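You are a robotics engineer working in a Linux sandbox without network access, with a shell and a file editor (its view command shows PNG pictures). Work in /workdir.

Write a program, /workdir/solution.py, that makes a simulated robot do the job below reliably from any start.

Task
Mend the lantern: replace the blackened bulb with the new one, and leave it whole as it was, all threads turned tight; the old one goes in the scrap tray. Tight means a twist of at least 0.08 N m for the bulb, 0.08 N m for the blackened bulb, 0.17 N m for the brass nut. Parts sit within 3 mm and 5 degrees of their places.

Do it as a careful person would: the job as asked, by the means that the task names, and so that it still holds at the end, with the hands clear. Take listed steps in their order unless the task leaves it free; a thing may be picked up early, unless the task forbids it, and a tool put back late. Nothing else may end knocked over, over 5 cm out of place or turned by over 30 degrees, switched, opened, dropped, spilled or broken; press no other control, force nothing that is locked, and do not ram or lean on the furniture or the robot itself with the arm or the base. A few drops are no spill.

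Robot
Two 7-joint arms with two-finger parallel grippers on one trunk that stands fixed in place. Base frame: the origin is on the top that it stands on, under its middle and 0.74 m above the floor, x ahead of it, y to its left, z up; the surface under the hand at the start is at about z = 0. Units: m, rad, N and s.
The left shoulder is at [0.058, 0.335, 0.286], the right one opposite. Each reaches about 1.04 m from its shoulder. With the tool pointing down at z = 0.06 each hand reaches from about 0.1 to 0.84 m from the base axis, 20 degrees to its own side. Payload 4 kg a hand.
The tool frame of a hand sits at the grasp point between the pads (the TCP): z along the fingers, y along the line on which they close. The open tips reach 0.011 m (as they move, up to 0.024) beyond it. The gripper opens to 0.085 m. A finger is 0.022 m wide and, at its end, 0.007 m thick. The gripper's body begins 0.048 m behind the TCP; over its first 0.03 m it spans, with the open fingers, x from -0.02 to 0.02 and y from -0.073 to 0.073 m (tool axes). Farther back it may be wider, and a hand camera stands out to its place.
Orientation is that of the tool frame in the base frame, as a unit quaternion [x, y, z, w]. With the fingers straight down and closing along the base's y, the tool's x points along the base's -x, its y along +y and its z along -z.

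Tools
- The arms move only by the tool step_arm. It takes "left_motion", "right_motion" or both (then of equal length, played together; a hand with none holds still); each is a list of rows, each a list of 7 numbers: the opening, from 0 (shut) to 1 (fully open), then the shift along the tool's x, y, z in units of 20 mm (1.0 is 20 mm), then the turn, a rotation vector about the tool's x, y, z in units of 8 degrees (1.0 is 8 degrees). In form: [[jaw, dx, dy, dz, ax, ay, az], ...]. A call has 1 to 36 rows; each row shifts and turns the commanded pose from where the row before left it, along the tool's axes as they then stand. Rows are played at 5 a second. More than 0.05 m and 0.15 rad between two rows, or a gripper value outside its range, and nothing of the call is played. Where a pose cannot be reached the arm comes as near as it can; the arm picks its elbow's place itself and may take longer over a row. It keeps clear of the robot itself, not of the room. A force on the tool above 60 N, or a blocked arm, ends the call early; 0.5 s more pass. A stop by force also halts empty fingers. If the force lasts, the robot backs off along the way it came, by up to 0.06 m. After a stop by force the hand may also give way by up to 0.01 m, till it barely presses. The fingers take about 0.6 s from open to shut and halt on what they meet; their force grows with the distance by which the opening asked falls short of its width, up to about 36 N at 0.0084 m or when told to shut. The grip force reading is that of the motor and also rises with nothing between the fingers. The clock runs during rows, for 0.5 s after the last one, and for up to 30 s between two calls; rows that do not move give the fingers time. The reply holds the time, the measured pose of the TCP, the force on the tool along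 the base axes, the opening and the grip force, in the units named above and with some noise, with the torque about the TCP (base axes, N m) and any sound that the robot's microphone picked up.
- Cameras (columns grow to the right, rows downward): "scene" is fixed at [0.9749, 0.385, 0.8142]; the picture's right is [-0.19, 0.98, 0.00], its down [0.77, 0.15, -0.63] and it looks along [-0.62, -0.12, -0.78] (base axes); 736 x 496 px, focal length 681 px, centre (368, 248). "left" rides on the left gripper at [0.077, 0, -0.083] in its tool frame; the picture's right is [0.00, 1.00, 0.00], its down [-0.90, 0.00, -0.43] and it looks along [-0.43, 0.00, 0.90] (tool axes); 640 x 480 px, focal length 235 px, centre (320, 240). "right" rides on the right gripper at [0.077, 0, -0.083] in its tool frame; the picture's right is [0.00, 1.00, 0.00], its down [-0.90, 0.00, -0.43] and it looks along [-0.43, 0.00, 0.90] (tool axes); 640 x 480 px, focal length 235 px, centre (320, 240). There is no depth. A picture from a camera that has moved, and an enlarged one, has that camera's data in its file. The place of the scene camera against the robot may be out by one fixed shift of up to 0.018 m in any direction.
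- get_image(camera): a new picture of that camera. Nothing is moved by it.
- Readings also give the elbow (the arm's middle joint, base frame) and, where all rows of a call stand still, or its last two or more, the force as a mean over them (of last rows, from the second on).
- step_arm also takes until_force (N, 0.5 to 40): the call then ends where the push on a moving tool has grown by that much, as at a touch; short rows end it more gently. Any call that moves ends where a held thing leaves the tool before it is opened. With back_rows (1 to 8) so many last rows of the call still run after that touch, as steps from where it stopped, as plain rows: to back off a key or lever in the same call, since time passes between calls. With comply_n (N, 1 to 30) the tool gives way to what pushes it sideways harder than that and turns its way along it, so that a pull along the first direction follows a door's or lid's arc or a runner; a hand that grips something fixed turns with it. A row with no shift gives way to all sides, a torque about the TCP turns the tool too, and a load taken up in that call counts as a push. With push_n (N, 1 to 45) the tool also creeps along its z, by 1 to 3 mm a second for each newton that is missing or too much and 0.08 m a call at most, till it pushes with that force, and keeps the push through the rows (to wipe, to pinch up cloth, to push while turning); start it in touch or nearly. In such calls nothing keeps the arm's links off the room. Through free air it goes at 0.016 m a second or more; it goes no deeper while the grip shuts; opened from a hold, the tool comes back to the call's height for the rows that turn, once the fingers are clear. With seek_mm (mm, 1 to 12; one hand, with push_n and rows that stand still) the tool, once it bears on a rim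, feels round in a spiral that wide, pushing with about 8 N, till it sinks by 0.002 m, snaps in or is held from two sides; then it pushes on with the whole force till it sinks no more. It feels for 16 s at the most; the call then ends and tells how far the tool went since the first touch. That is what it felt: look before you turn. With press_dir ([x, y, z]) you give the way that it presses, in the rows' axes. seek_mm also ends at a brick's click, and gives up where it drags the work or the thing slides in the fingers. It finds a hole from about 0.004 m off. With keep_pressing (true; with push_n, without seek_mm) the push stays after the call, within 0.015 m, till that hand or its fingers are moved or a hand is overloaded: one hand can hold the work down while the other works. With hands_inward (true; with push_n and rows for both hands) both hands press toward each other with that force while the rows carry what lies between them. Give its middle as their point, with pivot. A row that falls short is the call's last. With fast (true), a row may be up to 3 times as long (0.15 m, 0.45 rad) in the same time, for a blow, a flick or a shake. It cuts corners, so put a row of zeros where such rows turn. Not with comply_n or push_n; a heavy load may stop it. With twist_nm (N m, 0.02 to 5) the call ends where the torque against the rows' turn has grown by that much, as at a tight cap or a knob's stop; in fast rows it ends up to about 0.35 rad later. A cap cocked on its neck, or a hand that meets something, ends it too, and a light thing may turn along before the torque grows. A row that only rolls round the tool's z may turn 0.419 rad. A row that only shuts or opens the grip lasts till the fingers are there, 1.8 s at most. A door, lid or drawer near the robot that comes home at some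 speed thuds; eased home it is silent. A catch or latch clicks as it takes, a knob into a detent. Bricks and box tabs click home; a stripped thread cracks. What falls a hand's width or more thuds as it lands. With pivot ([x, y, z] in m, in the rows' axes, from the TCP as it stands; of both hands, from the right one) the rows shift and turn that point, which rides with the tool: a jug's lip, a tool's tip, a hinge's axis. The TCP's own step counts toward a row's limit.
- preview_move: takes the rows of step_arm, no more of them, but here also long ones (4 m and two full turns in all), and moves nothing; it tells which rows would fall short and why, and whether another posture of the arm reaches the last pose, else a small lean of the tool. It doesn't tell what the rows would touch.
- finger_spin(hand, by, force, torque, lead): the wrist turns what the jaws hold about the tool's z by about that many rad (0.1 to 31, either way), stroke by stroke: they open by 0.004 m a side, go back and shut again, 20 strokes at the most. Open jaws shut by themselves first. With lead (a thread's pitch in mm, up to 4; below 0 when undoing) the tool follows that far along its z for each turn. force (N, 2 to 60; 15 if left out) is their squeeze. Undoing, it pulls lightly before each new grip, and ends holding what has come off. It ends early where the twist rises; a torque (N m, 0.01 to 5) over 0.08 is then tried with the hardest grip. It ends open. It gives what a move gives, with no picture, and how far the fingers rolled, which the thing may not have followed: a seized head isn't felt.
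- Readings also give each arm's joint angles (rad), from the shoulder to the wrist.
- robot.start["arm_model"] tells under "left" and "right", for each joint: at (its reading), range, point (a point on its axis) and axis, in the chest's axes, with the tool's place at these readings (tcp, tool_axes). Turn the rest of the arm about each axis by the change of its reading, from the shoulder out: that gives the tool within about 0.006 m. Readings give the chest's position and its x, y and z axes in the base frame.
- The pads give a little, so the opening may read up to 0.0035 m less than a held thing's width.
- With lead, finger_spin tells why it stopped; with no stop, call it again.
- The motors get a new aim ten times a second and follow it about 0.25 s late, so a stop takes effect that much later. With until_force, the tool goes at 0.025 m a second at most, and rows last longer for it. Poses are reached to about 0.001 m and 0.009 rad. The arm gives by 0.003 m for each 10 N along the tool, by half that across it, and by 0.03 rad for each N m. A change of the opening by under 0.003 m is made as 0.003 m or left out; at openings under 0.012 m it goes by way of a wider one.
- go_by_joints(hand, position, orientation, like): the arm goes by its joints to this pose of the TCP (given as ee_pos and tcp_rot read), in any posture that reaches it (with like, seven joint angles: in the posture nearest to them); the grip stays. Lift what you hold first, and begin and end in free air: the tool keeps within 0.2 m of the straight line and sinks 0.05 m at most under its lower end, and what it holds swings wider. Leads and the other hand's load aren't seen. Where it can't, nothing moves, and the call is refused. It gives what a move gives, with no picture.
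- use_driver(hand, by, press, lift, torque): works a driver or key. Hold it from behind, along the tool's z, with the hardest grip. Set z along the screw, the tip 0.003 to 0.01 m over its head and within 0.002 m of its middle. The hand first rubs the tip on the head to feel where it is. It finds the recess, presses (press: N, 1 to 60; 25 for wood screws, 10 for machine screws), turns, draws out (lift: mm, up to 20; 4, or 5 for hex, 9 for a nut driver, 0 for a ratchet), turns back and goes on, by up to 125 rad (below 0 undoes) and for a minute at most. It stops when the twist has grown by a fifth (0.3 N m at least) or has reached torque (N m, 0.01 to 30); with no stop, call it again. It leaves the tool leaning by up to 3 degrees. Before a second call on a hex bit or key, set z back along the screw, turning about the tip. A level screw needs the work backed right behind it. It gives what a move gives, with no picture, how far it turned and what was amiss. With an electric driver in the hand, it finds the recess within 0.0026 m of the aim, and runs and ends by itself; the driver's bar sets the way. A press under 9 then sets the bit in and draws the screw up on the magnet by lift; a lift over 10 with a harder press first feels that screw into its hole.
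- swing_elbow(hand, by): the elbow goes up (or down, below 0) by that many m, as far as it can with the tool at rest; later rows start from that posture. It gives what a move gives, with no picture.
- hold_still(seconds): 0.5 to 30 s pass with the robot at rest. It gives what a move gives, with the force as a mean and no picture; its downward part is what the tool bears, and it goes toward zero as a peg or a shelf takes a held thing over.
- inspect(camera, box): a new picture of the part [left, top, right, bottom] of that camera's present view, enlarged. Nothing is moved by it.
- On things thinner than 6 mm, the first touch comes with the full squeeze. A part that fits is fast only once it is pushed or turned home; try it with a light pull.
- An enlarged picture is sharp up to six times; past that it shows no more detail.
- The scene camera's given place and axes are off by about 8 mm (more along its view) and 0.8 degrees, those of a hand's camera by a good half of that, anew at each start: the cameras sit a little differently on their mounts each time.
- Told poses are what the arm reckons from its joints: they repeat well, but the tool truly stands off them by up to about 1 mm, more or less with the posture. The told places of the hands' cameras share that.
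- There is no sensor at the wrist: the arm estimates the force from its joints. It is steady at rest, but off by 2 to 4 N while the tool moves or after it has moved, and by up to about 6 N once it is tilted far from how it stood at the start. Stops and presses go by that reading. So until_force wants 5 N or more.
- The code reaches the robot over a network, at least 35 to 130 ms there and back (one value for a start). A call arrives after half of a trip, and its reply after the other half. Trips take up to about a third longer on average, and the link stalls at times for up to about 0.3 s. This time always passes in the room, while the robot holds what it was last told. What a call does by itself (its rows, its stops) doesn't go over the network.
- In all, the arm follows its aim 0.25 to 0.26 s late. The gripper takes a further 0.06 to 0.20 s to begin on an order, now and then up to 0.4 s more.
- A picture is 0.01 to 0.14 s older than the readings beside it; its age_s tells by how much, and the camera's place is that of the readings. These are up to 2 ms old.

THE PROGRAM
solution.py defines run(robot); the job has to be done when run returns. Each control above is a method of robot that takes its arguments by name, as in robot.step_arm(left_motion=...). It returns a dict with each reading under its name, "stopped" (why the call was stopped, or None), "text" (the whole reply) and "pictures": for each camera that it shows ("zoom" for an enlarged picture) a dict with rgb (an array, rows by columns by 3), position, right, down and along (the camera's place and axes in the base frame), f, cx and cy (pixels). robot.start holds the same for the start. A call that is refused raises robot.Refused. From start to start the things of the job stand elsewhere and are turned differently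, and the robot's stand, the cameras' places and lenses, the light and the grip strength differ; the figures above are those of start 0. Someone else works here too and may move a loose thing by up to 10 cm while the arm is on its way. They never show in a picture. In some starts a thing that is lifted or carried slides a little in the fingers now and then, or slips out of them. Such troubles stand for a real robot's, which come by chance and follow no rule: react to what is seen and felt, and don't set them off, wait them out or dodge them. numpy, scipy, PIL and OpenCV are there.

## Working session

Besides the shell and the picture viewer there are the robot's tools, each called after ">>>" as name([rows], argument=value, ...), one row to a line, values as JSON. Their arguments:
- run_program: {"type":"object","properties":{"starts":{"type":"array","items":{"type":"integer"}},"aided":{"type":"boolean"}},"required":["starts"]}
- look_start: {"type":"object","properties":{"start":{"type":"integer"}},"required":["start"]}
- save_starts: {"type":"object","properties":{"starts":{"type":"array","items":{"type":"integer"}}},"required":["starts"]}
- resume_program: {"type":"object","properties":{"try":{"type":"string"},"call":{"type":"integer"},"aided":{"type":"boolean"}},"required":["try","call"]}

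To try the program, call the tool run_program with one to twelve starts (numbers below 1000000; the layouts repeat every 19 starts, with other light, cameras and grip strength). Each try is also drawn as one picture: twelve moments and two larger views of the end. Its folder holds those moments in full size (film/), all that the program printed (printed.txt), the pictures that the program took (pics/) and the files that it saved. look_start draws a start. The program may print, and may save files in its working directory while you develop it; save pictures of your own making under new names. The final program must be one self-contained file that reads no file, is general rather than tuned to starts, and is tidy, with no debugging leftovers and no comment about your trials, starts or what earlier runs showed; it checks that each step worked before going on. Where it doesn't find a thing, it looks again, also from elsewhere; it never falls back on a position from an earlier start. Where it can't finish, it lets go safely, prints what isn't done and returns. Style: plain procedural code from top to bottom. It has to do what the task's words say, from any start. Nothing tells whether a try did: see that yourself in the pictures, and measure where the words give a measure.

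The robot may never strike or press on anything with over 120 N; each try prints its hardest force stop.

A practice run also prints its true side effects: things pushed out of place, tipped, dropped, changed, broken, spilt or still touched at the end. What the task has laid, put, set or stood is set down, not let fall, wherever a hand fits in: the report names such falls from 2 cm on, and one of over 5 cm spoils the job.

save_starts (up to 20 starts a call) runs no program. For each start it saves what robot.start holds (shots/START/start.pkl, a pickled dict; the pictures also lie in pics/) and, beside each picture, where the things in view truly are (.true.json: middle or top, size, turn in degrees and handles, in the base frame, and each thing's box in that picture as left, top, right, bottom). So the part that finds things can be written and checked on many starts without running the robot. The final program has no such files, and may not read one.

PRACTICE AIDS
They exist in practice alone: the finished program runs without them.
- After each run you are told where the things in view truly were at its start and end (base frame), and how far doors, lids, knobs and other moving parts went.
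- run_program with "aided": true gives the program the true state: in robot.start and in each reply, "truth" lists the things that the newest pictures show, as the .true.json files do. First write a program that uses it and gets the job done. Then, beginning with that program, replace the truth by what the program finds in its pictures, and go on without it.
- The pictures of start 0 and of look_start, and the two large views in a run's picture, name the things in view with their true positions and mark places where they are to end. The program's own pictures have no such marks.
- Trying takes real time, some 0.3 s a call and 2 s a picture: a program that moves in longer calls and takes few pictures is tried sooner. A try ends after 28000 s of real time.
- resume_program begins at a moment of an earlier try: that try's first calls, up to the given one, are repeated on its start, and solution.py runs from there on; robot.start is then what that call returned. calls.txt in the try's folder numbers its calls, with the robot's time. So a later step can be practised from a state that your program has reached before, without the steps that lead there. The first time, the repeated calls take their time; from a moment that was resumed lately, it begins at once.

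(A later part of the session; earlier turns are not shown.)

```bash
cd /workdir && cat src/20_pictures.py src/30_finders.py
```

```text
# ---------------------------------------------------------------- pictures

def mounted(picture, mount):
    """A picture with its camera's place and axes, corrected by a shift and a turn of the mount."""
    axes = np.column_stack([picture["right"], picture["down"], picture["along"]])
    return dict(picture, place=picture["position"] + axes @ mount[:3], axes=axes @ turned(mount[3:]))


def project(view, points):
    local = (np.asarray(points) - view["place"]) @ view["axes"]
    return view["f"] * local[..., :2] / np.maximum(local[..., 2:], 1e-4) + [view["cx"], view["cy"]]


def onto_level(view, point, z):
    """Where the line of sight through a point meets the level z."""
    sight = point - view["place"]
    return view["place"] + sight * (z - view["place"][2]) / sight[2]


def hand_camera(hand):
    """The hand's camera as it stands now, without a new picture."""
    start = state["robot"].start
    first, (place, axes) = mounted(start["pictures"][hand], state["mount"][hand]), pose(hand)
    since = axes @ Rotation.from_quat(start[f"{hand}_tcp_rot"]).as_matrix().T
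    return dict(first, place=place + since @ (first["place"] - start[f"{hand}_ee_pos"]), axes=since @ first["axes"])


def look(hand, middle=None, reach=None):
    """A new picture from the hand, enlarged to what lies within reach of middle."""
    if middle is None:
        return mounted(command("get_image", camera=hand)["pictures"][hand], state["mount"][hand])
    camera = hand_camera(hand)
    size = np.array(camera["rgb"].shape[1::-1])
    pixels = project(camera, circle(middle, reach))
    half = size * np.clip((np.ptp(pixels, axis=0) / size).max(), 1 / 6, 1) / 2
    centre = np.clip((pixels.min(0) + pixels.max(0)) / 2, half, size - half)
    box = [int(round(x)) for x in (*(centre - half), *(centre + half))]
    return mounted(command("inspect", camera=hand, box=box)["pictures"]["zoom"], state["mount"][hand])


def colours_at(view, points, blur=0.0):
    """Colours at a two-dimensional array of points; NaN outside the picture."""
    image = view["rgb"].astype(np.float32)
    if blur:
        image = cv2.GaussianBlur(image, (0, 0), blur)
    pixels = np.clip(project(view, points) - 0.5, -9, 9999).astype(np.float32)
    return cv2.remap(image, pixels[..., 0], pixels[..., 1], cv2.INTER_LINEAR, borderValue=(np.nan,) * 3)


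def level_grid(middle, reach, z, cell):
    steps = np.arange(-round(reach / cell), round(reach / cell) + 1) * cell
    x, y = np.meshgrid(middle[0] + steps, middle[1] + steps)
    return np.stack([x, y, np.full_like(x, z)], -1)


def share(values, kernel):
    """For each cell, the mean of the values under the kernel."""
    return cv2.filter2D(values.astype(np.float32), -1, kernel / kernel.sum(), borderType=cv2.BORDER_CONSTANT)


def peaks(score, grid, least, apart, most):
    score, found = np.nan_to_num(score), []
    while len(found) < most and score.max() > least:
        found.append(grid.reshape(-1, 3)[score.argmax()])
        score[gap(grid, found[-1]) < apart] = -np.inf
    return found


def patches(mask, grid, least):
    """The points of each connected patch of at least this area, the largest first."""
    labels, count = ndimage.label(mask)
    areas = np.bincount(labels.ravel())[1:] * gap(grid[0, 0], grid[0, 1]) ** 2
    return [grid[labels == i + 1] for i in np.argsort(-areas) if areas[i] > least]


def brightness(colours):
    return colours.mean(-1)


def yellowness(colours):
    return colours[..., :2].mean(-1) - colours[..., 2]


def warmth(colours):
    return (colours[..., 0] - colours[..., 2]) / (brightness(colours) + 1e-3)


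def is_brass(colours):
    red, green, blue = np.moveaxis(colours, -1, 0)
    return (blue < 0.62 * green) & (green > 0.62 * red) & (yellowness(colours) > 35)


def is_red(colours):
    return (colours[..., 0] > 1.7 * colours[..., 1]) & (colours[..., 0] > 0.25)


def against_table(view, grid, blur=0.0):
    """Colours on a grid, as multiples of the colour of the table round its middle."""
    colours = colours_at(view, grid, blur)
    near = colours[(gap(grid, grid.mean((0, 1))) < 0.35) & (np.abs(warmth(colours)) < 0.25)]
    if len(near) == 0:
        return colours * np.nan
    return colours / np.median(near[brightness(near) > 0.6 * np.percentile(brightness(near), 85)], axis=0)


def fit_circle(view, middle, radius, feature, leeway, rays=72):
    """Fit a level circle at whose edge the feature falls: its middle, its radius and the share of the edge seen."""
    ways = circle(np.zeros(3), 1.0, rays)
    fit = np.array([middle[0], middle[1], radius])
    for span in (leeway, leeway / 2, leeway / 3):
        start = at_height(fit, middle[2])
        radii = fit[2] + np.linspace(-1.3, 1.3, 105) * span
        levels = feature(colours_at(view, start + radii[None, :, None] * ways[:, None], 1.0))
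        fall = np.nan_to_num(-ndimage.gaussian_filter1d(levels, 0.00012 / (radii[1] - radii[0]), order=1))[:, 12:-12]
        sharp = fall.max(1) > max(1e-6, 0.3 * np.percentile(fall.max(1), 70))
        if sharp.sum() < rays / 4:
            return middle, radius, 0.0
        edge = (start + radii[12:-12][fall.argmax(1), None] * ways)[sharp]

        def misses(x):
            return np.append(gap(edge, x) - x[2], 0.3 * (x[2] - radius))

        for scale in (span / 3, 0.0002):
            fit = least_squares(misses, fit, loss="cauchy", f_scale=scale, x_scale=0.001).x
    return at_height(fit, middle[2]), fit[2], np.sum(np.abs(misses(fit)[:-1]) < 0.0005) / rays


# ---------------------------------------------------------------- finding things in a picture

def dishes_in(view, middle, reach):
    """Places where a dark round dish with brass on it may stand, the likeliest first."""
    cell = 0.005
    grid = level_grid(middle, reach, DISH_TOP, cell)
    colours = colours_at(view, grid)
    dark = brightness(colours) < 0.62 * np.percentile(brightness(view["rgb"]), 70)
    rim = disc(0.112, cell) - disc(0.05, cell, 0.112)
    around = disc(0.17, cell) - disc(0.135, cell, 0.17)
    brass = share(is_brass(colours), disc(0.085, cell)) > 0.003
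    return peaks(share(dark, rim) - share(dark, around) + 0.2 * brass, grid, 0.3, 0.1, 3)


def nuts_in(view, middle, reach):
    """Middle and radius of each nut's top face as it shows at the level of middle, the nearest first."""
    cell = 0.001
    grid = level_grid(middle, reach + 0.02, middle[2], cell)
    colours = colours_at(view, grid, 0.7)
    brass = is_brass(colours)
    if not brass.any():
        return []
    face = np.where(brass, np.minimum(1, yellowness(colours) / np.percentile(yellowness(colours)[brass], 40)), 0)
    score = share(face, disc(0.012, cell) - disc(0.004, cell, 0.012)) - share(face, disc(0.02, cell) - disc(0.014, cell, 0.02))
    fits = [fit_circle(view, place, NUT_RADIUS, yellowness, 0.003) for place in peaks(score, grid, 0.4, 0.02, 4)]
    return sorted(((place, radius) for place, radius, seen in fits
                   if seen > 0.5 and abs(radius / NUT_RADIUS - 1) < 0.2 and gap(place, middle) < reach),
                  key=lambda fit: gap(fit[0], middle))


def solve_mount(sightings, nuts):
    """The camera's mount and the nuts' places that best explain where the nuts were sighted, and the misfit."""
    def misses(x):
        tops = [at_height(x[6 + 2 * i:], NUT_TOP) for i in (0, 1)]
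        errors = [(project(mounted(picture, x[:6]), tops[i]) - pixel) / picture["f"]
                  * np.linalg.norm(tops[i] - picture["position"]) / 0.0004 for picture, i, pixel in sightings]
        return np.concatenate(errors + [x[:3] / 0.004, x[3:6] / 0.006, [(gap(*tops) - 2 * STUD_RADIUS) / 0.0002]])

    x = least_squares(misses, np.r_[np.zeros(6), nuts[0][:2], nuts[1][:2]], loss="soft_l1", f_scale=2, x_scale=0.001).x
    return x[:6], [at_height(x[6:], NUT_TOP), at_height(x[8:], NUT_TOP)], np.median(np.abs(misses(x))) * 0.0004


def bare_table_in(view, grid):
    colours = against_table(view, grid, 1.0)
    level = brightness(colours)
    smooth = np.hypot(*np.gradient(level)) < 0.035
    return smooth & (level > 0.75) & (level < 1.4) & (np.abs(warmth(colours)) < 0.06) & (gap(grid, view["place"]) < 0.42)


def wooden_things_in(view, middle, reach):
    """Patches that show wood both at the table's level and at the height of the bulb's block."""
    grid = level_grid(middle, reach, 0.0, 0.002)
    wood = gap(grid, view["place"]) < 0.45
    for z in (0.002, BLOCK_TOP - 0.004):
        colours = against_table(view, grid + z * UP)
        wood &= (warmth(colours) > 0.3) & ~is_red(colours)
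    return patches(cv2.morphologyEx(wood.astype(np.uint8), cv2.MORPH_OPEN, np.ones((5, 5))), grid, 0.001)


def tray_in(view, middle, reach):
    """The corners of the red tray's rim, if all of it shows."""
    grid = level_grid(middle, reach, TRAY_TOP, 0.002)
    for patch in patches(is_red(against_table(view, grid)), grid, 0.012):
        frame = cv2.minAreaRect(patch[:, :2].astype(np.float32))
        if np.abs(np.sort(frame[1]) - [0.12, 0.16]).max() < 0.02:
            return np.array([at_height(corner, TRAY_TOP) for corner in cv2.boxPoints(frame)], float)
    return None


def holds_bulb(view, tray):
    """Whether something as large as a bulb hides the red floor of the tray with these corners."""
    steps = np.linspace(0.1, 0.9, 60)[:, None]
    colours = colours_at(view, tray[0] + steps[:, None] * (tray[1] - tray[0]) + steps * (tray[3] - tray[0]))
    return np.mean(colours[..., 0] < 1.4 * colours[..., 1]) > 0.05


def leaflet_in(views, lantern):
    """The leaning leaflet as a flight of slabs, from the edge that it stands on."""
    grid = level_grid(lantern, 0.45, 0.0, 0.003)
    paper = np.zeros(grid.shape[:2], np.uint8)
    for view in views:
        colours = against_table(view, grid, 0.7)
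        tint = np.nan_to_num(warmth(colours))
        seen = (tint > 0.05) & (tint < 0.2) & (brightness(colours) > 0.7) & (gap(grid, lantern) < 0.45)
        paper |= cv2.morphologyEx(seen.astype(np.uint8), cv2.MORPH_OPEN, np.ones((3, 3)))
    for patch in patches(cv2.morphologyEx(paper, cv2.MORPH_CLOSE, np.ones((7, 7))), grid, 0.01)[:1]:
        hull = cv2.approxPolyDP(cv2.convexHull(patch[:, :2].astype(np.float32)), 0.006, True)[:, 0]
        corners = [at_height(corner, 0.0) for corner in hull]
        edges = [(a, b) for a, b in zip(corners, corners[1:] + corners[:1]) if np.cross(b - a, lantern - a)[2] < 0]
        if edges:
            a, b = max(edges, key=lambda edge: gap(*edge))
            along = (b - a) / gap(a, b)
            spare, back = max(0.01, LEAFLET_LENGTH - gap(a, b)), np.cross(UP, along)
            return [([end + depth * back for end in (a - spare * along, b + spare * along)
                      for depth in (step * LEAFLET_DEPTH / 10, LEAFLET_DEPTH + 0.02)], (step + 1) * LEAFLET_TOP / 10)
                    for step in range(10)]
    return []


def white_things_in(view, middle, reach):
    """Places where something white and as small as the bulb's glass lies, the likeliest first."""
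    cell = 0.002
    grid = level_grid(middle, reach + 0.05, BULB_RADIUS, cell)
    white = np.nan_to_num(against_table(view, grid).min(-1), nan=1.0)
    score = share(white, disc(0.011, cell)) - np.maximum(1, share(np.maximum(white, 1), disc(0.046, cell) - disc(0.036, cell, 0.046)))
    return peaks(score * (gap(grid, middle) < reach), grid, 0.08, 0.05, 4)


def thread_in(view, glass, heading):
    """How strongly ribs of the bulb's pitch show beyond this end of its glass."""
    steps, sides = np.arange(0.031, 0.05, 0.0003), np.linspace(-0.008, 0.008, 9)[:, None, None] * unit(heading + np.pi / 2)
    slopes = np.gradient(brightness(colours_at(view, glass + steps[:, None] * unit(heading) + sides, 1.0)), axis=1)
    return np.abs(np.nan_to_num(slopes) @ (np.hanning(len(steps)) * np.exp(2j * np.pi * steps / BULB_PITCH))).mean()


def bulb_in(view, middle):
    """The middle of the lying bulb's glass, by the best fit of its outline, and the heading from its base to its tip."""
    cell = 0.0005
    grid, local = level_grid(middle, 0.055, middle[2], cell), level_grid(np.zeros(3), 0.032, 0.0, cell)
    slopes = np.gradient(np.nan_to_num(brightness(against_table(view, grid, 1.0)), nan=1.0))
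    edges = slopes / np.maximum(np.hypot(*slopes), 0.05)
    fits = []
    for heading in np.radians(np.arange(0, 360, 2)):
        radii = np.interp(local @ unit(heading), GLASS_ALONG, GLASS_RADII, left=0, right=0)
        outline = np.gradient(ndimage.gaussian_filter(1.0 * (np.abs(local @ unit(heading + np.pi / 2)) < radii), 0.8))
        score = sum(cv2.filter2D(edge, -1, part) for edge, part in zip(edges, outline)) / np.hypot(*outline).sum()
        score *= gap(grid, middle) < 0.022
        fits.append((score.max(), grid.reshape(-1, 3)[score.argmax()], heading))
    fits.sort(key=lambda fit: -fit[0])
    for score, glass, heading in fits[:30]:
        if score > 0.35 and thread_in(view, glass, heading + np.pi) > 3 * thread_in(view, glass, heading):
            return glass, heading
    return None


def cage_in(view, middle, reach):
    """The middle of the cage's foot, at the level of middle, and the heading of its tabs."""
    cell = 0.0015
    grid = level_grid(middle, reach + 0.095, middle[2], cell)
    dark = brightness(against_table(view, grid)) < 0.6
    local = level_grid(np.zeros(3), 0.095, 0.0, cell)
    ring = share(dark, disc(0.044, cell, 0.095) - disc(0.037, cell, 0.095))
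    best, found = 0.95, None
    for heading in np.radians(np.arange(0, 180, 4)):
        along, across = np.abs(local @ unit(heading)), np.abs(local @ unit(heading + np.pi / 2))
        tabs = (along > 0.045) & (along < 0.077) & (across < 0.009)
        beside = (along > 0.056) & (along < 0.09) & (across < 0.026) & ((across > 0.014) | (along > 0.082))
        score = (0.5 * ring + share(dark, 1.0 * tabs) - share(dark, 1.0 * beside)) * (gap(grid, middle) < reach)
        if score.max() > best:
            best, found = score.max(), (grid.reshape(-1, 3)[score.argmax()], heading)
    return found


def tab_holes_in(view, middle, heading):
    """The holes of both tabs, seen against the table; their known distance gives their height."""
    holes = []
    for guess in (middle + side * STUD_RADIUS * unit(heading) for side in (1, -1)):
        grid = level_grid(guess, 0.009, middle[2], 0.0002)
        level = np.nan_to_num(brightness(colours_at(view, grid, 1.0)))
        near = level[gap(grid, guess) < 0.006]
        light = level > (np.percentile(near, 25) + np.percentile(near, 93)) / 2
        spots = [patch.mean(0) for patch in patches(light, grid, 0.000012) if np.ptp(patch, axis=0).max() < 2.6 * TAB_HOLE]
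        if not spots:
            return None
        holes.append(min(spots, key=lambda spot: gap(spot, guess)))
    return [view["place"] + (hole - view["place"]) * 2 * STUD_RADIUS / gap(*holes) for hole in holes]


def globes_in(view, middle, reach):
    """Middles of faint round outlines as wide as the globe, at the level of middle, the likeliest first."""
    cell = 0.001
    grid = level_grid(middle, reach + 0.035, middle[2], cell)
    level = ndimage.gaussian_filter(np.nan_to_num(brightness(against_table(view, grid, 1.0)), nan=1.0), 0.8)
    slopes = np.gradient(level)
    rim = disc(GLOBE_RADIUS + 0.001, cell) - disc(GLOBE_RADIUS - 0.001, cell, GLOBE_RADIUS + 0.001)
    outward = (np.indices(rim.shape) - len(rim) // 2) * cell / GLOBE_RADIUS
    score = sum(cv2.filter2D(slope / np.maximum(np.hypot(*slopes), 0.008), -1, way * rim / rim.sum())
                for slope, way in zip(slopes, outward))
    return peaks(score * (gap(grid, middle) < reach), grid, 0.25, 0.03, 3)
```

```bash
cd /workdir && cat src/50_common.py src/60_nuts.py
```

```text
# ---------------------------------------------------------------- holding and placing

def grip(hand, opening, width, load):
    """Shut on a thing of this width; load is the room it takes up, in the tool's frame."""
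    if not -0.004 < set_opening(hand, opening) - width < 0.007:
        raise Slipped(f"the {hand} hand missed its grip")
    state["load"][hand] = [load]


def let_go(hand, opening):
    state["load"][hand] = []
    set_opening(hand, opening)


def close_in(hand, place, axes):
    """Bring the open fingers down round a thing."""
    move(hand, at_height(place, pose(hand)[0][2]), axes)
    if move(hand, place, axes, until_force=8):
        rise(hand, 0.03)
        raise Slipped(f"the {hand} hand came down on something")


def feel_down(hand, depth):
    """Sink gently till something is touched; the tool's height there."""
    if not rise(hand, -depth, longest=0.002, until_force=6):
        raise Misfit(f"the {hand} hand felt nothing under it")
    return pose(hand)[0][2]


def lower_into(hand, place, axes, rim, spacing):
    """Lower the held thing into its seat at this pose; while it lands on the rim, try round about.

    The search goes widest along the pads, for that is the way in which a thing swings between them.
    """
    def land(offset):
        over = min(landings, default=place[2] + 0.008) + rim + 0.003
        rise(hand, over - pose(hand)[0][2], longest=0.005)
        for _ in range(3):
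            if gap(pose(hand)[0], place + offset) > 0.0003:
                move(hand, at_height(place + offset, over), axes)
        return feel_down(hand, over - place[2] + 0.012)

    if move(hand, place + (rim + 0.011) * UP, axes, until_force=8):
        raise Misfit("a part catches on the way to its seat")
    across = unit(heading_of(axes[:, 1]))
    steps = sorted(((a + b % 2 / 2, 0.87 * b) for a in range(-5, 5) for b in range(-2, 3)), key=lambda s: np.hypot(s[0], 2 * s[1]))
    offsets = [spacing * (a * np.cross(across, UP) + b * across) for a, b in steps[:13]]
    landings = []
    for offset in offsets:
        landings.append(land(offset))
        if min(landings) < place[2] + 0.45 * rim or np.ptp(landings) > 0.6 * rim:
            if landings[-1] < min(landings) + 0.3 * rim or land(offsets[np.argmin(landings)]) < min(landings) + 0.3 * rim:
                return
    raise Misfit("a part does not go into its seat")


def with_retries(step, *arguments):
    """Do a step, and begin it anew each time that a grip fails."""
    for _ in range(8):
        try:
            return step(*arguments)
        except Slipped as slip:
            print(f"Trying again: {slip}.")
            command("hold_still", seconds=1.0)
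    raise Trouble("a grip fails again and again")


def roomy(hand, poses, opening, without=(), margins=(0.02, 0.01, 0.004, 0.0)):
    """Those poses at which the hand touches nothing, the ones with most room first."""
    poses, points, found = list(poses), hand_points(opening), []
    for margin in margins:
        heights = height_map(margin, without)
        clear = [headroom(heights, hand, points, *each) > 0.002 for each in poses]
        found += [each for each, ok in zip(poses, clear) if ok]
        poses = [each for each, ok in zip(poses, clear) if not ok]
    return found


def look_from_above(hand, middle, z, reach=None):
    """Look with the camera as nearly straight over middle as the arm gets, and the tool at the height z."""
    poses = [(at_height(middle, z) + 0.077 * unit(heading), attitude(heading)) for heading in easy_headings(hand, middle, 12)]
    try:
        travel_to_any(hand, roomy(hand, poses, state["opening"][hand], margins=[0.012]))
    except NoWay:
        travel_to_any(hand, roomy(hand, upright_poses(hand, within_reach(hand, at_height(middle, z))), state["opening"][hand]))
    return look(hand, None if reach is None else middle, reach)


def near_robot(points):
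    """Which points lie by an arm's stand or under the hand that waits."""
    stands = np.minimum(gap(points, shoulder("left")), gap(points, shoulder("right")))
    return (stands < 0.06) | (gap(points, waiting_place(state["helper"])) < 0.1)


def parking_spots(hand, radius):
    """Places with this much bare table round them and out of the way of the work, the best first."""
    grid, bare = state["table"]
    columns, rows = map_cells(grid.reshape(-1, 3)).T
    free = bare & ~near_robot(grid) & (height_map(0.008)[rows, columns] == 0).reshape(bare.shape)
    room, away = ndimage.distance_transform_edt(free) * MAP_CELL - radius, gap(grid, shoulder(hand))
    score = 1 + 5 * np.minimum(room, 0.035) + np.minimum(gap(grid, state["lantern"]), 0.28) - 0.5 * away
    for spot in state["spots"].values():
        score += np.minimum(gap(grid, spot), 0.2)
    return peaks(score * (room > 0) * (away > 0.3) * (away < 0.67), grid, 0, 0.04, 8)


def waiting_place(hand):
    """High up and drawn in, on the side where the hand began."""
    bearing = heading_of(state["robot"].start[f"{hand}_ee_pos"] - shoulder(hand))
    return at_height(shoulder(hand) + 0.32 * unit(bearing), 0.38)


def withdraw(hand):
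    travel_to_any(hand, upright_poses(hand, waiting_place(hand)))


def step_aside(hand):
    """Stretch the arm out low along the table, so that the other hand can work close by its shoulder."""
    turn = np.radians(-20 if hand == "right" else 20)
    bearings = [state["outward"] + each for each in (turn, 2 * turn, 0.0)]
    travel_to_any(hand, [(at_height(shoulder(hand) + 0.62 * unit(each), 0.22), attitude(each + np.pi)) for each in bearings])


def take_turn(hand):
    """Make this hand the one that works at the lantern."""
    if state["working"] != hand:
        (withdraw if hand == state["main"] else step_aside)(state["working"])
        state["working"] = hand


def lantern_stands(stage):
    state["stage"] = stage
    state["things"]["lantern"] = [(circle(state["lantern"], radius), top) for radius, top in STAGES[stage]]


def over_lantern(hand):
    return gap(pose(hand)[0], state["lantern"]) < 0.06


# ---------------------------------------------------------------- getting to know the table

def find_lantern():
    """Choose the hand that does most of the work and bring it over the lantern."""
    for hand in ("left", "right"):
        try_travel(hand, within_reach(hand, at_height(pose(hand)[0], 0.36)), pose(hand)[1])
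    for _ in range(2):
        scene = mounted(command("get_image", camera="scene")["pictures"]["scene"], np.zeros(6))
        for guess in dishes_in(scene, np.array([0.3, 0.0, 0.0]), 0.8):
            hand, other = sorted(("left", "right"), key=lambda each: gap(shoulder(each), guess))
            state.update(main=hand, working=hand, helper=other)
            withdraw(other)
            for turn in np.radians([150, 90, 210, 270]):
                axes = attitude(heading_of(guess - shoulder(hand)) + turn)
                if not try_travel(hand, within_reach(hand, at_height(guess, 0.35)), axes):
                    continue
                guess = (dishes_in(look(hand), guess, 0.35) or [guess])[0]
                middle = at_height(guess, NUT_TOP)
                tops = [top for top, _ in nuts_in(look(hand, middle, 0.12), middle, 0.1)]
                if len(tops) == 2 and abs(gap(*tops) - 2 * STUD_RADIUS) < 0.012:
                    return note_lantern(tops)
    raise Trouble("the lantern is not to be seen")


def note_lantern(tops):
    state["tops"] = sorted(tops, key=np.linalg.norm)
    state["lantern"] = at_height(np.mean(tops, axis=0), 0.0)
    state["outward"] = heading_of(state["tops"][1] - state["tops"][0])
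    state["things"]["dish"] = [(circle(state["lantern"], DISH_RADIUS + 0.001), DISH_TOP),
                               (circle(state["lantern"], 0.088), NUT_TOP)]
    lantern_stands("cage")


def calibrate(hand):
    """Sight both nuts from several sides and heights to learn how the hand's camera sits."""
    middle, sightings = at_height(state["lantern"], NUT_TOP), []
    for z, turn in ((0.34, 90), (0.24, 90), (0.24, 180), (0.24, 270), (0.34, 270), (0.28, 225), (0.28, 135), (0.3, 45)):
        if len(sightings) < 9 and try_travel(hand, within_reach(hand, at_height(middle, z)), attitude(state["outward"] + np.radians(turn))):
            view = look(hand, middle, 0.1)
            for index, top in enumerate(state["tops"]):
                sightings += [(view, index, project(view, seen)) for seen, _ in nuts_in(view, top, 0.025)[:1]]
    if len(sightings) >= 6:
        state["mount"][hand], tops, misfit = solve_mount(sightings, state["tops"])
        if misfit < 0.0006:
            return tops
    raise Trouble(f"the {hand} camera does not see the nuts well enough")


def survey():
    """Map the bare table and what stands on it, looking from more places until tray and new bulb are found."""
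    hand, lantern, outward = state["main"], state["lantern"], state["outward"]
    views = []
    for out, aside, turn in ((0, 0, 270), (0, 0, 90), (0.33, 0, 90), (0.33, 0, 270), (0.2, -0.15, 180), (0.45, 0.1, 180)):
        place = within_reach(hand, at_height(lantern + out * unit(outward) + aside * unit(outward + np.pi / 2), 0.35))
        if try_travel(hand, place, attitude(outward + np.radians(turn))):
            views.append(look(hand))
        if len(views) >= 3 and note_table(views):
            return
    raise Trouble("the tray or the new bulb is not to be seen")


def note_table(views):
    """Note what these pictures show of the table; true if the tray and the new bulb are among it."""
    lantern = state["lantern"]
    grid = level_grid(lantern, 0.7, 0.0, MAP_CELL)
    bare = np.any([bare_table_in(view, grid) for view in views], axis=0)
    labels, _ = ndimage.label(~bare)
    state["table"] = grid, bare | (np.bincount(labels.ravel())[labels] * MAP_CELL ** 2 < 0.0004)
    state["things"]["leaflet"] = leaflet_in(views, lantern)
    state["things"]["wood"] = [(patch, BLOCK_TOP) for view in views for patch in wooden_things_in(view, lantern, 0.55)]
    trays = [tray for tray in (tray_in(view, lantern, 0.6) for view in views) if tray is not None]
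    whites = [spot for view in views[::-1] for spot in white_things_in(view, lantern, 0.55) if on_open_table(spot)]
    if trays and whites:
        note_tray(trays[-1])
        note_spot("bulb", whites[0])
    return bool(trays and whites)


def note_tray(corners):
    state["tray"] = corners
    state["things"]["tray"] = [(corners[[i - 1, i]], TRAY_TOP) for i in range(4)]


def note_spot(name, spot):
    radius, top = ON_TABLE[name]
    state["spots"][name] = at_height(spot, 0.0)
    state["things"][name] = [(circle(spot, radius), top)]


def forget_spot(name):
    state["spots"].pop(name, None)
    state["things"].pop(name, None)


def on_open_table(spot):
    """Whether there is table about this spot, and neither the leaflet nor the robot on it."""
    grid, bare = state["table"]
    column, row = map_cells([spot])[0]
    covered = height_map(0.01, ["dish", "wood", "tray", *state["spots"]])[row, column] > 0
    return bare[gap(grid, spot) < 0.07].mean() > 0.1 and not covered and not near_robot(spot)


def prepare():
    find_lantern()
    note_lantern(calibrate(state["main"]))
    survey()
    state["nuts"] = [plan_nut(top) for top in state["tops"]]


# ---------------------------------------------------------------- the nuts

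def stance(top, heading):
    """The leaning pose whose fingertips hold the nut with this top, beside the cage."""
    axes = attitude(heading, NUT_LEAN)
    return top - 0.005 * UP - NUT_DEPTH * axes[:, 2], axes


def plan_nut(top):
    """The hand that turns a nut, the headings it sweeps between, and where the nut waits on the dish."""
    outward = heading_of(top - state["lantern"])
    for hand in (state["main"], state["helper"]):
        bearing = heading_of(top - shoulder(hand))
        for side in sorted((1, -1), key=lambda each: np.cos(outward + each * NUT_SWEEP[1:].mean() - bearing)):
            nearest, near, far = outward + side * NUT_SWEEP
            if all(arm_spans(hand, *stance(top, heading)) for heading in (near, far)):
                waiting = at_height(state["lantern"] + 0.074 * unit(outward + side * np.radians(38)), NUT_TOP - TAB_THICKNESS)
                return dict(hand=hand, stud=top, nearest=nearest, near=near, far=far, waiting=waiting, radius=NUT_RADIUS, height=0.0)
    raise Trouble("a nut is out of reach")


def see_nut(nut, guess, reach=0.01):
    """The nut's top as the hand sees it near a guess; its size in the picture gives its distance."""
    for _ in range(2):
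        view = look(nut["hand"], guess, reach + 0.018)
        for top, radius in nuts_in(view, guess, reach):
            return view["place"] + (top - view["place"]) * nut["radius"] / radius, top, radius
    raise Slipped("a nut is not where it should be")


def on_stud(nut):
    return nut["stud"] + nut["height"] * UP


def measure_nut(nut):
    """How far the nut stands over its tight place."""
    keep_elbow_up(nut["hand"])
    move(nut["hand"], *stance(on_stud(nut), nut["far"]), NUT_CLEAR)
    top = see_nut(nut, on_stud(nut))[0]
    if gap(top, nut["stud"]) > 0.003:
        raise Slipped("a nut is off its stud")
    nut["height"] = float(np.clip(top[2] - NUT_TOP, 0, NUT_THREAD))
    return top[2] - NUT_TOP


def stroke_nut(nut, way, count):
    """Turn the nut by gripping, sweeping and going back open; way is 1 to undo it and -1 to do it up."""
    hand, headings = nut["hand"], np.linspace(*sorted((nut["near"], nut["far"]))[::way], 4)
    sweep = [stance(on_stud(nut), heading) for heading in headings]
    stroke = [(*each, NUT_GRIP) for each in sweep] + [(*each, NUT_CLEAR) for each in sweep[::-1]]
    for first in range(0, count, 4):
        move(hand, *sweep[0], NUT_CLEAR)
        follow(hand, stroke * min(4, count - first), start=sweep[0])


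def roll_nut(nut, way, count):
    """Spin the loose nut by drawing one pad along it and the other one back, a sixth of a turn at most each time."""
    hand, heading = nut["hand"], (2 * nut["near"] + nut["far"]) / 3
    place, axes = stance(on_stud(nut), heading)
    out, aside = unit(heading), 0.0034 * way * unit(heading + np.pi / 2)
    corners = [(0.009, -1), (0.003, -1), (-0.003, -1), (-0.003, 1), (0.003, 1), (0.009, 1)]
    loop, home = [(place + a * out + b * aside, axes, NUT_ROLL) for a, b in corners], place + 0.009 * out
    move(hand, place, axes, NUT_CLEAR)
    for first in range(0, count, 5):
        move(hand, home, axes, NUT_ROLL)
        follow(hand, loop * min(5, count - first) + [(home, axes, NUT_ROLL)], start=(home, axes))
    move(hand, place, axes, NUT_CLEAR)


def grip_nut(nut):
    grip(nut["hand"], NUT_GRIP, 2 * NUT_RADIUS, lattice((-0.013, -0.013, 0.012), (0.013, 0.013, 0.032)))


def lifts_off(nut):
    """Pull lightly at the held nut; if it is still on its thread, let it go."""
    hand = nut["hand"]
    start = pose(hand)[0]
    if not rise(hand, 0.005, longest=0.0013, until_force=8) and pose(hand)[0][2] > start[2] + 0.003:
        return True
    let_go(hand, NUT_CLEAR)
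    del nut["lying"]
    return False


def reach_round_nut(nut):
    """Bring the open fingers down round the nut on its stud."""
    hand = nut["hand"]
    let_go(hand, NUT_CLEAR)
    travel(hand, *stance(on_stud(nut), nut["far"]), above=0.03)
    close_in(hand, *stance(see_nut(nut, on_stud(nut))[1], nut["far"]))


def undo_nut(nut):
    """Turn the nut off its thread; it ends in the fingers just over its stud, or lies loose there."""
    hand = nut["hand"]
    if not state["mount"][hand].any():
        nut["stud"] = min(calibrate(hand), key=lambda top: gap(top, nut["stud"]))
    reach_round_nut(nut)
    if nut["height"] == 0:
        _, nut["stud"], nut["radius"] = see_nut(nut, nut["stud"])
    stroke_nut(nut, 1, 4)
    measure_nut(nut)
    for _ in range(4):
        if nut["height"] < NUT_THREAD - 0.002:
            roll_nut(nut, 1, int(5.5 * (NUT_THREAD - 0.001 - nut["height"]) / NUT_PITCH))
            measure_nut(nut)
    for _ in range(12):
        stroke_nut(nut, 1, int(np.clip(16 * (NUT_THREAD - nut["height"]) / NUT_PITCH + 2, 4, 32)))
        nut["lying"] = on_stud(nut)
        measure_nut(nut)
        move(hand, *stance(on_stud(nut), nut["far"]))
        grip_nut(nut)
        if lifts_off(nut):
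            return
    raise Trouble("a nut does not come off")


def stance_at(nut, top):
    """A stance for the nut anywhere on the dish, with the hand beside what stands in its middle."""
    outward, usual = heading_of(top - state["lantern"]), (nut["near"] + nut["far"]) / 2
    side = np.copysign(1, wrap(usual - outward))
    heights, points = height_map(0.0, ["dish"]), hand_points(NUT_CLEAR)
    stances = [stance(top, outward + side * turn) for turn in np.radians([21, -21, 0, 42, -42, 63, -63])]
    return min(stances, key=lambda each: (not arm_spans(nut["hand"], *each), headroom(heights, nut["hand"], points, *each) < 0))


def fetch_nut(nut):
    """Find the loose nut where it was last, or near there, and take hold of it."""
    hand = nut["hand"]
    let_go(hand, NUT_CLEAR)
    for above, reach in ((0.03, 0.02), (0.09, 0.06), (0.15, 0.105)):
        travel(hand, *stance_at(nut, nut["lying"]), above=above)
        try:
            nut["lying"] = see_nut(nut, nut["lying"], reach)[0]
            break
        except Slipped:
            continue
    travel(hand, *stance_at(nut, nut["lying"]), above=0.02)
    nut["lying"] = see_nut(nut, nut["lying"])[0]
    close_in(hand, *stance_at(nut, nut["lying"]))
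    grip_nut(nut)
    if gap(nut["lying"], nut["stud"]) < 0.003 and not lifts_off(nut):
        raise Slipped("a nut is on its thread")


def carry_nut(nut, place, axes):
    """Take the held nut over the stud and the knob to a height above a pose."""
    hand = nut["hand"]
    over = stance(nut["stud"] + (NUT_THREAD + 0.014) * UP, 0.0)[0][2]
    try:
        rise(hand, over - pose(hand)[0][2], longest=0.008)
        (move if gap(pose(hand)[0], place) < 0.06 else travel)(hand, at_height(place, over), axes)
    finally:
        nut["lying"] = at_height(pose(hand)[0] + NUT_DEPTH * pose(hand)[1][:, 2], NUT_TOP)


def park_nut(nut):
    """Lay the held nut on the dish."""
    hand = nut["hand"]
    carry_nut(nut, *stance_at(nut, nut["waiting"]))
    feel_down(hand, 0.032)
    let_go(hand, NUT_CLEAR)
    rise(hand, 0.03)
    nut["lying"] = see_nut(nut, nut["waiting"])[0]


def clear_dish():
    """See that both nuts still lie out of the way, and lay back one that has been moved."""
    middle = at_height(state["lantern"], NUT_TOP - TAB_THICKNESS)
    take_turn(state["main"])
    tops = [top for top, _ in nuts_in(look_from_above(state["main"], middle, 0.24, DISH_RADIUS), middle, DISH_RADIUS)]
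    strays = [top for top in tops if all(gap(top, nut["waiting"]) > 0.008 for nut in state["nuts"])]
    for nut in state["nuts"]:
        if strays and all(gap(top, nut["waiting"]) > 0.008 for top in tops):
            nut["lying"] = min(strays, key=lambda top: gap(top, nut["lying"]))
            take_turn(nut["hand"])
            fetch_nut(nut)
            park_nut(nut)
    take_turn(state["main"])


def start_nut(nut):
    """Fetch the nut from the dish and set it on its stud."""
    hand = nut["hand"]
    fetch_nut(nut)
    nut["height"] = NUT_THREAD
    place, axes = stance(on_stud(nut), nut["far"])
    carry_nut(nut, place, axes)
    held = see_nut(nut, on_stud(nut) + pose(hand)[0] - place)[0] - pose(hand)[0]
    try:
        lower_into(hand, on_stud(nut) - held, axes, 0.003, 0.0009)
    except Misfit:
        park_nut(nut)
        raise
    let_go(hand, NUT_CLEAR)
    for _ in range(4):
        stroke_nut(nut, -1, 12)
        if measure_nut(nut) < NUT_THREAD - 0.001:
            del nut["lying"]
            return
    raise Slipped("a nut does not take its thread")


def tighten_nut(nut):
    """Stroke on until the twist keeps coming. Only a nut's flats take much of it, so each sweep is wide and is finished."""
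    hand, ends = nut["hand"], sorted((nut["nearest"], nut["far"]), reverse=True)
    sweep = [(*stance(on_stud(nut), heading), NUT_SQUEEZE) for heading in np.linspace(*ends, 9)]
    felt = []
    for _ in range(40):
        move(hand, *sweep[0][:2], NUT_CLEAR)
        felt.append(follow(hand, sweep, start=sweep[0][:2], twist_nm=0.24))
        if felt[-1]:
            follow(hand, sweep[-1:], start=stance(on_stud(nut), heading_and_swing(pose(hand)[1])[0]))
        set_opening(hand, NUT_CLEAR)
        if sum(felt[-7:]) == 6:
            return
    raise Trouble("a nut does not get tight")


def do_up_nut(nut):
    for _ in range(5):
        roll_nut(nut, -1, int(7 * nut["height"] / NUT_PITCH) + 2)
        if measure_nut(nut) < 0.0005:
            break
    tighten_nut(nut)
    if measure_nut(nut) > 0.001:
        raise Trouble("a nut jams above its seat")
    rise(nut["hand"], 0.04)


def take_off_nut(index):
    nut = state["nuts"][index]
    take_turn(nut["hand"])
    (fetch_nut if "lying" in nut else undo_nut)(nut)
    park_nut(nut)


def put_back_nut(index):
    nut = state["nuts"][index]
    take_turn(nut["hand"])
    (start_nut if "lying" in nut else reach_round_nut)(nut)
    do_up_nut(nut)
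```

```bash
cd /workdir && cat src/70_parts.py src/90_run.py; cat dev/build.sh; ls dev
```

```text
# ---------------------------------------------------------------- the cage and the globe

def grip_cage(hand):
    grip(hand, CAGE_GRIP, KNOB_WIDTH, lattice((-0.045, -0.078, 0.02), (0.045, 0.078, CAGE_HOLD)))
    forget_spot("cage")


def grip_globe(hand):
    grip(hand, GLOBE_GRIP, 2 * GLOBE_RADIUS, lattice((-0.027, -0.027, 0.0), (0.027, 0.027, GLOBE_HOLD)))
    forget_spot("globe")


def leave(hand, name):
    """Open the hand, and note that the cage or the globe now stands under it."""
    let_go(hand, CAGE_CLEAR if name == "cage" else GLOBE_CLEAR)
    if over_lantern(hand):
        lantern_stands(name)
    else:
        note_spot(name, pose(hand)[0])
        state[f"{name} heading"] = heading_and_swing(pose(hand)[1])[0]
    rise(hand, 0.05)


def set_aside(hand, name):
    """Lift the held cage or globe off and stand it on the table; where it slips out over the table, it stays."""
    hold, opening, under = (CAGE_HOLD, CAGE_CLEAR, "globe") if name == "cage" else (GLOBE_HOLD, GLOBE_CLEAR, "bulb")
    try:
        if over_lantern(hand):
            if rise(hand, 0.018, longest=0.003, until_force=15):
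                raise Trouble(f"the {name} sticks")
            rise(hand, 0.17 + hold - pose(hand)[0][2], longest=0.015)
            lantern_stands(under)
        spots = parking_spots(hand, ON_TABLE[name][0] + 0.008)
        poses = [each for spot in spots for each in upright_poses(hand, at_height(spot, hold))]
        travel_to_any(hand, roomy(hand, poses, opening, margins=[0.012]), above=CLEARANCE)
        feel_down(hand, CLEARANCE + 0.015)
    except Slipped:
        if over_lantern(hand):
            leave(hand, name)
            raise
    leave(hand, name)


def take_off_cage():
    hand = state["main"]
    take_turn(hand)
    let_go(hand, CAGE_CLEAR)
    place = at_height(state["lantern"], DISH_FLOOR + CAGE_HOLD)
    along, across = ([(place, attitude(state["outward"] + np.radians(turn))) for turn in turns] for turns in ((90, 270), (180, 0)))
    close_in(hand, *travel_to_any(hand, along, above=0.03))
    try:
        grip_cage(hand)
        set_aside(hand, "cage")
    except Slipped:
        # A cage that has fallen back may stand askew: nudge its knob to the middle from the other two sides.
        let_go(hand, CAGE_CLEAR)
        place, axes = travel_to_any(hand, across, above=0.03)
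        close_in(hand, place + 0.008 * UP, axes)
        set_opening(hand, KNOB_WIDTH + 0.003)
        raise


def take_off_globe():
    hand = state["main"]
    let_go(hand, GLOBE_CLEAR)
    place = at_height(state["lantern"], DISH_FLOOR + GLOBE_HOLD)
    close_in(hand, *travel_to_any(hand, upright_poses(hand, place), above=0.05))
    grip_globe(hand)
    set_aside(hand, "globe")


def find_globe(hand):
    """The middle of the standing globe, measured from straight above."""
    spot = at_height(state["spots"]["globe"], GLOBE_SHOULDER)
    for reach in (0.04, 0.13, 0.04, 0.04, 0.2, 0.04, 0.04):
        view = look_from_above(hand, spot, 0.16 if reach < 0.1 else 0.24, reach + 0.04)
        fits = [fit_circle(view, guess, GLOBE_RADIUS, lambda colours: -brightness(colours), 0.003)
                for guess in globes_in(view, spot, reach)]
        for middle, radius, seen in sorted(fits, key=lambda fit: -fit[2])[:1]:
            if seen > 0.5 and abs(radius - GLOBE_RADIUS) < 0.0015:
                moved, spot = gap(middle, spot), middle
                note_spot("globe", spot)
                if moved < 0.008 and reach < 0.1:
                    return spot
    raise Trouble("the globe is not to be seen")


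def put_back_globe():
    hand = state["main"]
    if state["stage"] == "globe":
        take_off_globe()
    clear_dish()
    let_go(hand, GLOBE_CLEAR)
    place = at_height(find_globe(hand), GLOBE_HOLD)
    poses = [(place, attitude(state["globe heading"])), *upright_poses(hand, place, 12)]
    place, axes = travel_to_any(hand, roomy(hand, poses, GLOBE_CLEAR, ["globe"], [0.01, 0.004]), above=0.05)
    top = at_height(place, GLOBE_SHOULDER)
    if not any(gap(seen, top) < 0.007 for seen in globes_in(look(hand, top, 0.06), top, 0.04)):
        raise Slipped("the globe has been moved")
    close_in(hand, place, axes)
    grip_globe(hand)
    place = at_height(state["lantern"], DISH_FLOOR + GLOBE_HOLD)
    try:
        rise(hand, 0.02, longest=0.004)
        poses = upright_poses(hand, place)
        lower_into(hand, *travel_to_any(hand, poses, above=0.115), 0.006, 0.002)
    except Slipped as slip:
        (set_aside if isinstance(slip, Misfit) else leave)(hand, "globe")
        raise
    leave(hand, "globe")


def find_cage(hand):
    """The middle of the standing cage and the heading from which the fingers close along its tabs."""
    spot, heading = at_height(state["spots"]["cage"], TAB_THICKNESS / 2), state["cage heading"]
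    for reach in (0.02, 0.13, 0.02, 0.02, 0.2, 0.02, 0.02):
        place = within_reach(hand, at_height(spot, 0.175 if reach < 0.1 else 0.28))
        travel_to_any(hand, [(place, attitude(heading + turn)) for turn in (0, np.pi)])
        view = look(hand, spot, reach + 0.085)
        found = cage_in(view, spot, reach)
        if found:
            holes = tab_holes_in(view, *found)
            spot, tabs = (at_height(np.mean(holes, axis=0), spot[2]), heading_of(holes[1] - holes[0])) if holes else found
            heading += wrap(2 * (tabs + np.pi / 2 - heading)) / 2
            note_spot("cage", spot)
            if holes and reach < 0.1:
                return spot, heading
    raise Trouble("the cage is not to be seen")


def cage_in_hand(hand):
    """Where the middle of the held cage's foot is in the tool's frame, and how its tabs are turned there."""
    place, axes = pose(hand)
    guess = place + (CAGE_HOLD - TAB_THICKNESS / 2) * axes[:, 2]
    view = look(hand, guess, 0.095)
    found = cage_in(view, guess, 0.015)
    holes = found and tab_holes_in(view, *found)
    if not holes:
        raise Misfit("the cage does not hang as it should")
    twist = wrap(2 * (heading_of(holes[1] - holes[0]) - heading_of(axes[:, 1]))) / 2
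    return axes.T @ (np.mean(holes, axis=0) - place), twist


def put_back_cage():
    hand = state["main"]
    if state["stage"] == "cage":
        take_off_cage()
    clear_dish()
    let_go(hand, CAGE_CLEAR)
    spot, heading = find_cage(hand)
    close_in(hand, *travel_to_any(hand, [(at_height(spot, CAGE_HOLD), attitude(heading + turn)) for turn in (0, np.pi)], above=0.03))
    grip_cage(hand)
    seat = at_height(state["lantern"], DISH_FLOOR + TAB_THICKNESS / 2)
    try:
        rise(hand, 0.02, longest=0.004)
        foot, twist = cage_in_hand(hand)
        attitudes = [attitude(state["outward"] + turn - twist) for turn in (np.pi / 2, -np.pi / 2)]
        lower_into(hand, *travel_to_any(hand, [(seat - axes @ foot, axes) for axes in attitudes], above=0.125), 0.012, 0.0014)
    except Slipped as slip:
        (set_aside if isinstance(slip, Misfit) else leave)(hand, "cage")
        raise
    leave(hand, "cage")


# ---------------------------------------------------------------- the bulbs

def grip_bulb_in_socket(hand, foot):
    """Take the bulb that stands in the socket by its glass."""
    let_go(hand, BULB_CLEAR + 0.004)
    close_in(hand, *travel_to_any(hand, upright_poses(hand, at_height(state["lantern"], foot + BULB_HOLD)), above=0.04))
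    grip_upright_bulb(hand)


def grip_upright_bulb(hand):
    grip(hand, BULB_GRIP, 2 * BULB_RADIUS, lattice((-0.015, -0.015, 0.0), (0.015, 0.015, BULB_HOLD)))


def spin_bulb(hand, foot, way, outcome, **options):
    """Turn the bulb in the socket, in (way 1) or out (way -1), till the wrist tells of this outcome."""
    grip_bulb_in_socket(hand, foot)
    for _ in range(7):
        reply = command("finger_spin", hand=hand, by=way * 3.4 * np.pi, lead=way * 1000 * BULB_PITCH, **options)
        foot = pose(hand)[0][2] - BULB_HOLD
        if outcome in reply["text"]:
            return foot
        if reply["stopped"] or gap(pose(hand)[0], state["lantern"]) > 0.003 or not BULB_SEATED - 0.002 < foot < BULB_LOOSE + 0.002:
            let_go(hand, BULB_CLEAR + 0.004)
            straighten(hand)
            grip_bulb_in_socket(hand, np.clip(foot, BULB_SEATED, BULB_LOOSE))
    raise Trouble("a bulb turns without end in the socket")


def unscrew_old_bulb(hand):
    spin_bulb(hand, BULB_SEATED, -1, "still held")
    grip_upright_bulb(hand)
    if rise(hand, 0.025, longest=0.004, until_force=12):
        raise Trouble("the blackened bulb sticks in the socket")
    lantern_stands("socket")


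def find_tray(hand):
    for z in (0.2, 0.3, 0.3):
        view = look_from_above(hand, state["tray"].mean(0), z)
        tray = tray_in(view, state["tray"].mean(0), 0.3)
        if tray is not None:
            note_tray(tray)
            return view
    raise Trouble("the tray is not to be seen")


def tray_poses(hand):
    """Poses that hold the bulb aslant with its foot on the tray's floor, those with most room about the wrist first."""
    poses = []
    for heading in np.radians(np.arange(0, 360, 15)):
        foot = at_height(state["tray"].mean(0) - 0.04 * unit(heading), TRAY_FLOOR + 0.004)
        poses += [(foot - BULB_HOLD * axes[:, 2], axes) for axes in (attitude(heading, TRAY_LEAN), attitude(heading + np.pi, -TRAY_LEAN))]
    heights, points = height_map(0.06, ["tray"]), hand_points(BULB_CLEAR)
    return sorted(roomy(hand, poses, BULB_CLEAR), key=lambda each: -round(headroom(heights, hand, points[points[:, 2] < -0.08], *each), 2))


def lay_in_tray(hand):
    find_tray(hand)
    place, _ = travel_to_any(hand, tray_poses(hand), above=0.03)
    move(hand, place, longest=0.003, until_force=6)
    let_go(hand, BULB_CLEAR)
    rise(hand, 0.06)


def scrap_old_bulb():
    hand = state["main"]
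    unscrew_old_bulb(hand)
    try:
        lay_in_tray(hand)
    except Slipped:
        let_go(hand, BULB_CLEAR)
        if over_lantern(hand):
            lantern_stands("bulb")
            raise
    if not holds_bulb(find_tray(hand), state["tray"]):
        raise Trouble("the blackened bulb is not in the tray")


def find_bulb(hand):
    """The middle of the lying bulb's glass, measured from straight above, and the heading of its tip."""
    spot = at_height(state["spots"].get("bulb", pose(hand)[0]), BULB_RADIUS)
    for reach in (0.14, 0.14, 0.3, 0.3):
        view = look_from_above(hand, spot, 0.2 if reach < 0.2 else 0.33)
        for guess in filter(on_open_table, white_things_in(view, spot, reach)):
            note_spot("bulb", guess)
            for _ in range(2):
                found = bulb_in(look_from_above(hand, guess, 0.13, 0.075), guess)
                if found is None:
                    break
                if gap(found[0], guess) < 0.012:
                    return found
                guess = found[0]
    raise Trouble("the new bulb is not to be seen")


def bulb_grips(hand, glass, heading, slants, rolls):
    """Free poses that take the lying bulb by its glass; a slant is a side for the camera and a lean toward the tip."""
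    points, poses = np.vstack([hand_points(BULB_CLEAR), hand_points(2 * BULB_RADIUS)]), []
    for roll in np.radians(rolls):
        for side, lean in slants:
            axes = turned(roll * unit(heading)) @ attitude(heading + np.pi * (side < 0), side * np.radians(lean))
            place = glass - 0.003 * unit(heading) - (tip_reach(2 * BULB_RADIUS) - 0.008) * axes[:, 2]
            lift = max(0.0, 0.003 - (place + points @ axes.T)[:, 2].min()) / -axes[2, 2]
            if lift < 0.005 and arm_spans(hand, place, axes):
                poses.append((place - lift * axes[:, 2], axes))
    return roomy(hand, poses, BULB_CLEAR, ["bulb"])


def handy_grips(hand, glass, heading):
    """Grips from which the bulb can be stood in the socket with the hand clear of the dish."""
    return bulb_grips(hand, glass, heading, [(-1, 30), (1, 45), (1, 35)], [0, 10, -10])


def pick_new_bulb(hand):
    """Take hold of the lying bulb; where its foot is in the tool's frame, and the way to its tip."""
    let_go(hand, BULB_CLEAR)
    glass, heading = find_bulb(hand)
    try:
        place, axes = travel_to_any(hand, handy_grips(hand, glass, heading), above=0.04)
    except NoWay:
        slants = [(side, lean) for lean in (0, 15, -15, 30, -30, 45, -45) for side in (1, -1)]
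        place, axes = travel_to_any(hand, bulb_grips(hand, glass, heading, slants, [0, 12, -12, 24, -24]), above=0.04)
    if not white_things_in(look(hand, glass, 0.06), glass, 0.012):
        raise Slipped("the new bulb has been moved")
    close_in(hand, place, axes)
    place, axes = pose(hand)
    foot = axes.T @ (glass - (BULB_LENGTH - BULB_GLASS / 2) * unit(heading) - place) * [1, 0, 1]
    way = axes.T @ unit(heading) * [1, 0, 1]
    ball = lattice((-0.012,) * 3, (0.012,) * 3)
    grip(hand, BULB_GRIP, 2 * BULB_RADIUS, np.vstack([ball + foot + s * way for s in (0.012, 0.04, 0.067)]))
    forget_spot("bulb")
    return foot, way


def lay_new_bulb(hand, lying, way):
    """Lay the held bulb on the table as it lay in this pose, but where and how it is easy to take."""
    poses = []
    for spot in parking_spots(hand, 0.06)[:4]:
        for heading in heading_of(spot - shoulder(hand)) + np.radians([45, -45, 0, 90, -90]):
            if any(strain(hand, *each) < 1 for each in handy_grips(hand, at_height(spot, BULB_RADIUS), heading)):
                poses.append((at_height(spot, lying[0][2]), turned((heading - heading_of(lying[1] @ way)) * UP) @ lying[1]))
    travel_to_any(hand, roomy(hand, poses, BULB_CLEAR), above=CLEARANCE)
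    feel_down(hand, CLEARANCE + 0.005)
    let_go(hand, BULB_CLEAR)
    note_spot("bulb", pose(hand)[0])
    rise(hand, 0.05)


def stand_new_bulb(hand):
    """Take the new bulb up, turn it upright and stand it in the socket."""
    seat = at_height(state["lantern"], BULB_LOOSE)
    foot, way = pick_new_bulb(hand)
    lying, width, lean = pose(hand), reading(hand, "gripper_width"), np.arctan2(way[0], -way[2])
    poses = [(seat - axes @ foot, axes) for axes in (attitude(heading, lean) for heading in easy_headings(hand, seat, 18))]
    try:
        rise(hand, 0.02, longest=0.004)
        if abs(lean) > np.radians(65):
            raise Misfit("the new bulb has to be laid where it is easier to take")
        place, axes = travel_to_any(hand, roomy(hand, poses, BULB_CLEAR, ["lantern"]), above=0.045)
        if reading(hand, "gripper_width") < width - 0.001:
            raise Misfit("the new bulb has slid in the fingers")
        lower_into(hand, place, axes, SOCKET_TOP - BULB_LOOSE, 0.002)
    except Misfit:
        lay_new_bulb(hand, lying, way)
        raise
    except Slipped:
        if not over_lantern(hand):
            raise
    let_go(hand, BULB_CLEAR)
    rise(hand, 0.07)
    lantern_stands("bulb")


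def fit_new_bulb():
    hand = state["main"]
    stand_new_bulb(hand)
    try:
        foot = spin_bulb(hand, BULB_LOOSE, 1, "torque asked for", torque=0.25)
    except Slipped:
        lantern_stands("socket")
        raise
    let_go(hand, BULB_CLEAR + 0.004)
    rise(hand, 0.05)
    if foot > BULB_SEATED + 0.005:
        raise Trouble("the new bulb jams above its seat")


# ---------------------------------------------------------------- the job

def stand_clear():
    """Set down whatever is still held, and take the hand away."""
    hand = state["working"]
    try:
        if state["load"][hand]:
            rise(hand, -pose(hand)[0][2], until_force=6)
        let_go(hand, min(FULL_OPENING, float(reading(hand, "gripper_width")) + 0.012))
        withdraw(hand)
    except (Trouble, state["robot"].Refused) as trouble:
        print(f"The {hand} hand may not be clear: {trouble}.")


def run(robot):
    hands = ("left", "right")
    state.update(robot=robot, now=dict(robot.start), things={}, spots={}, working="left", load={hand: [] for hand in hands},
                 opening={hand: FULL_OPENING for hand in hands}, mount={hand: np.zeros(6) for hand in hands})
    to_do = [("finding the parts", prepare),
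             ("taking off the near nut", take_off_nut, 0),
             ("taking off the far nut", take_off_nut, 1),
             ("taking off the cage", take_off_cage),
             ("taking off the globe", take_off_globe),
             ("laying the blackened bulb in the tray", scrap_old_bulb),
             ("screwing the new bulb tight", fit_new_bulb),
             ("putting back the globe", put_back_globe),
             ("putting back the cage", put_back_cage),
             ("screwing the far nut tight", put_back_nut, 1),
             ("screwing the near nut tight", put_back_nut, 0)]
    try:
        while to_do:
            with_retries(*to_do[0][1:])
            del to_do[0]
        print("The lantern is mended.")
    except (Trouble, robot.Refused) as trouble:
        print(f"Stopped: {trouble}. Not done: {', '.join(step[0] for step in to_do)}.")
    stand_clear()
#!/bin/sh
cd /workdir; cat src/*.py > solution.py; [ "$1" = final ] || cat dev/devlog.py >> solution.py; python3 -m pyflakes solution.py 2>/dev/null; python3 -c "import solution"; wc -l solution.py
build.sh
bulbs.py
devlog.py
ed.py
kin.py
last.sh
lib0.py
lib1.py
lib2.py
mont.py
moves.py
off.py
probe.sh
probe_head.py
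resume.py
sh2.sh
show.sh
slides.py
stance.py
t1.py
tight.py
util.py
```

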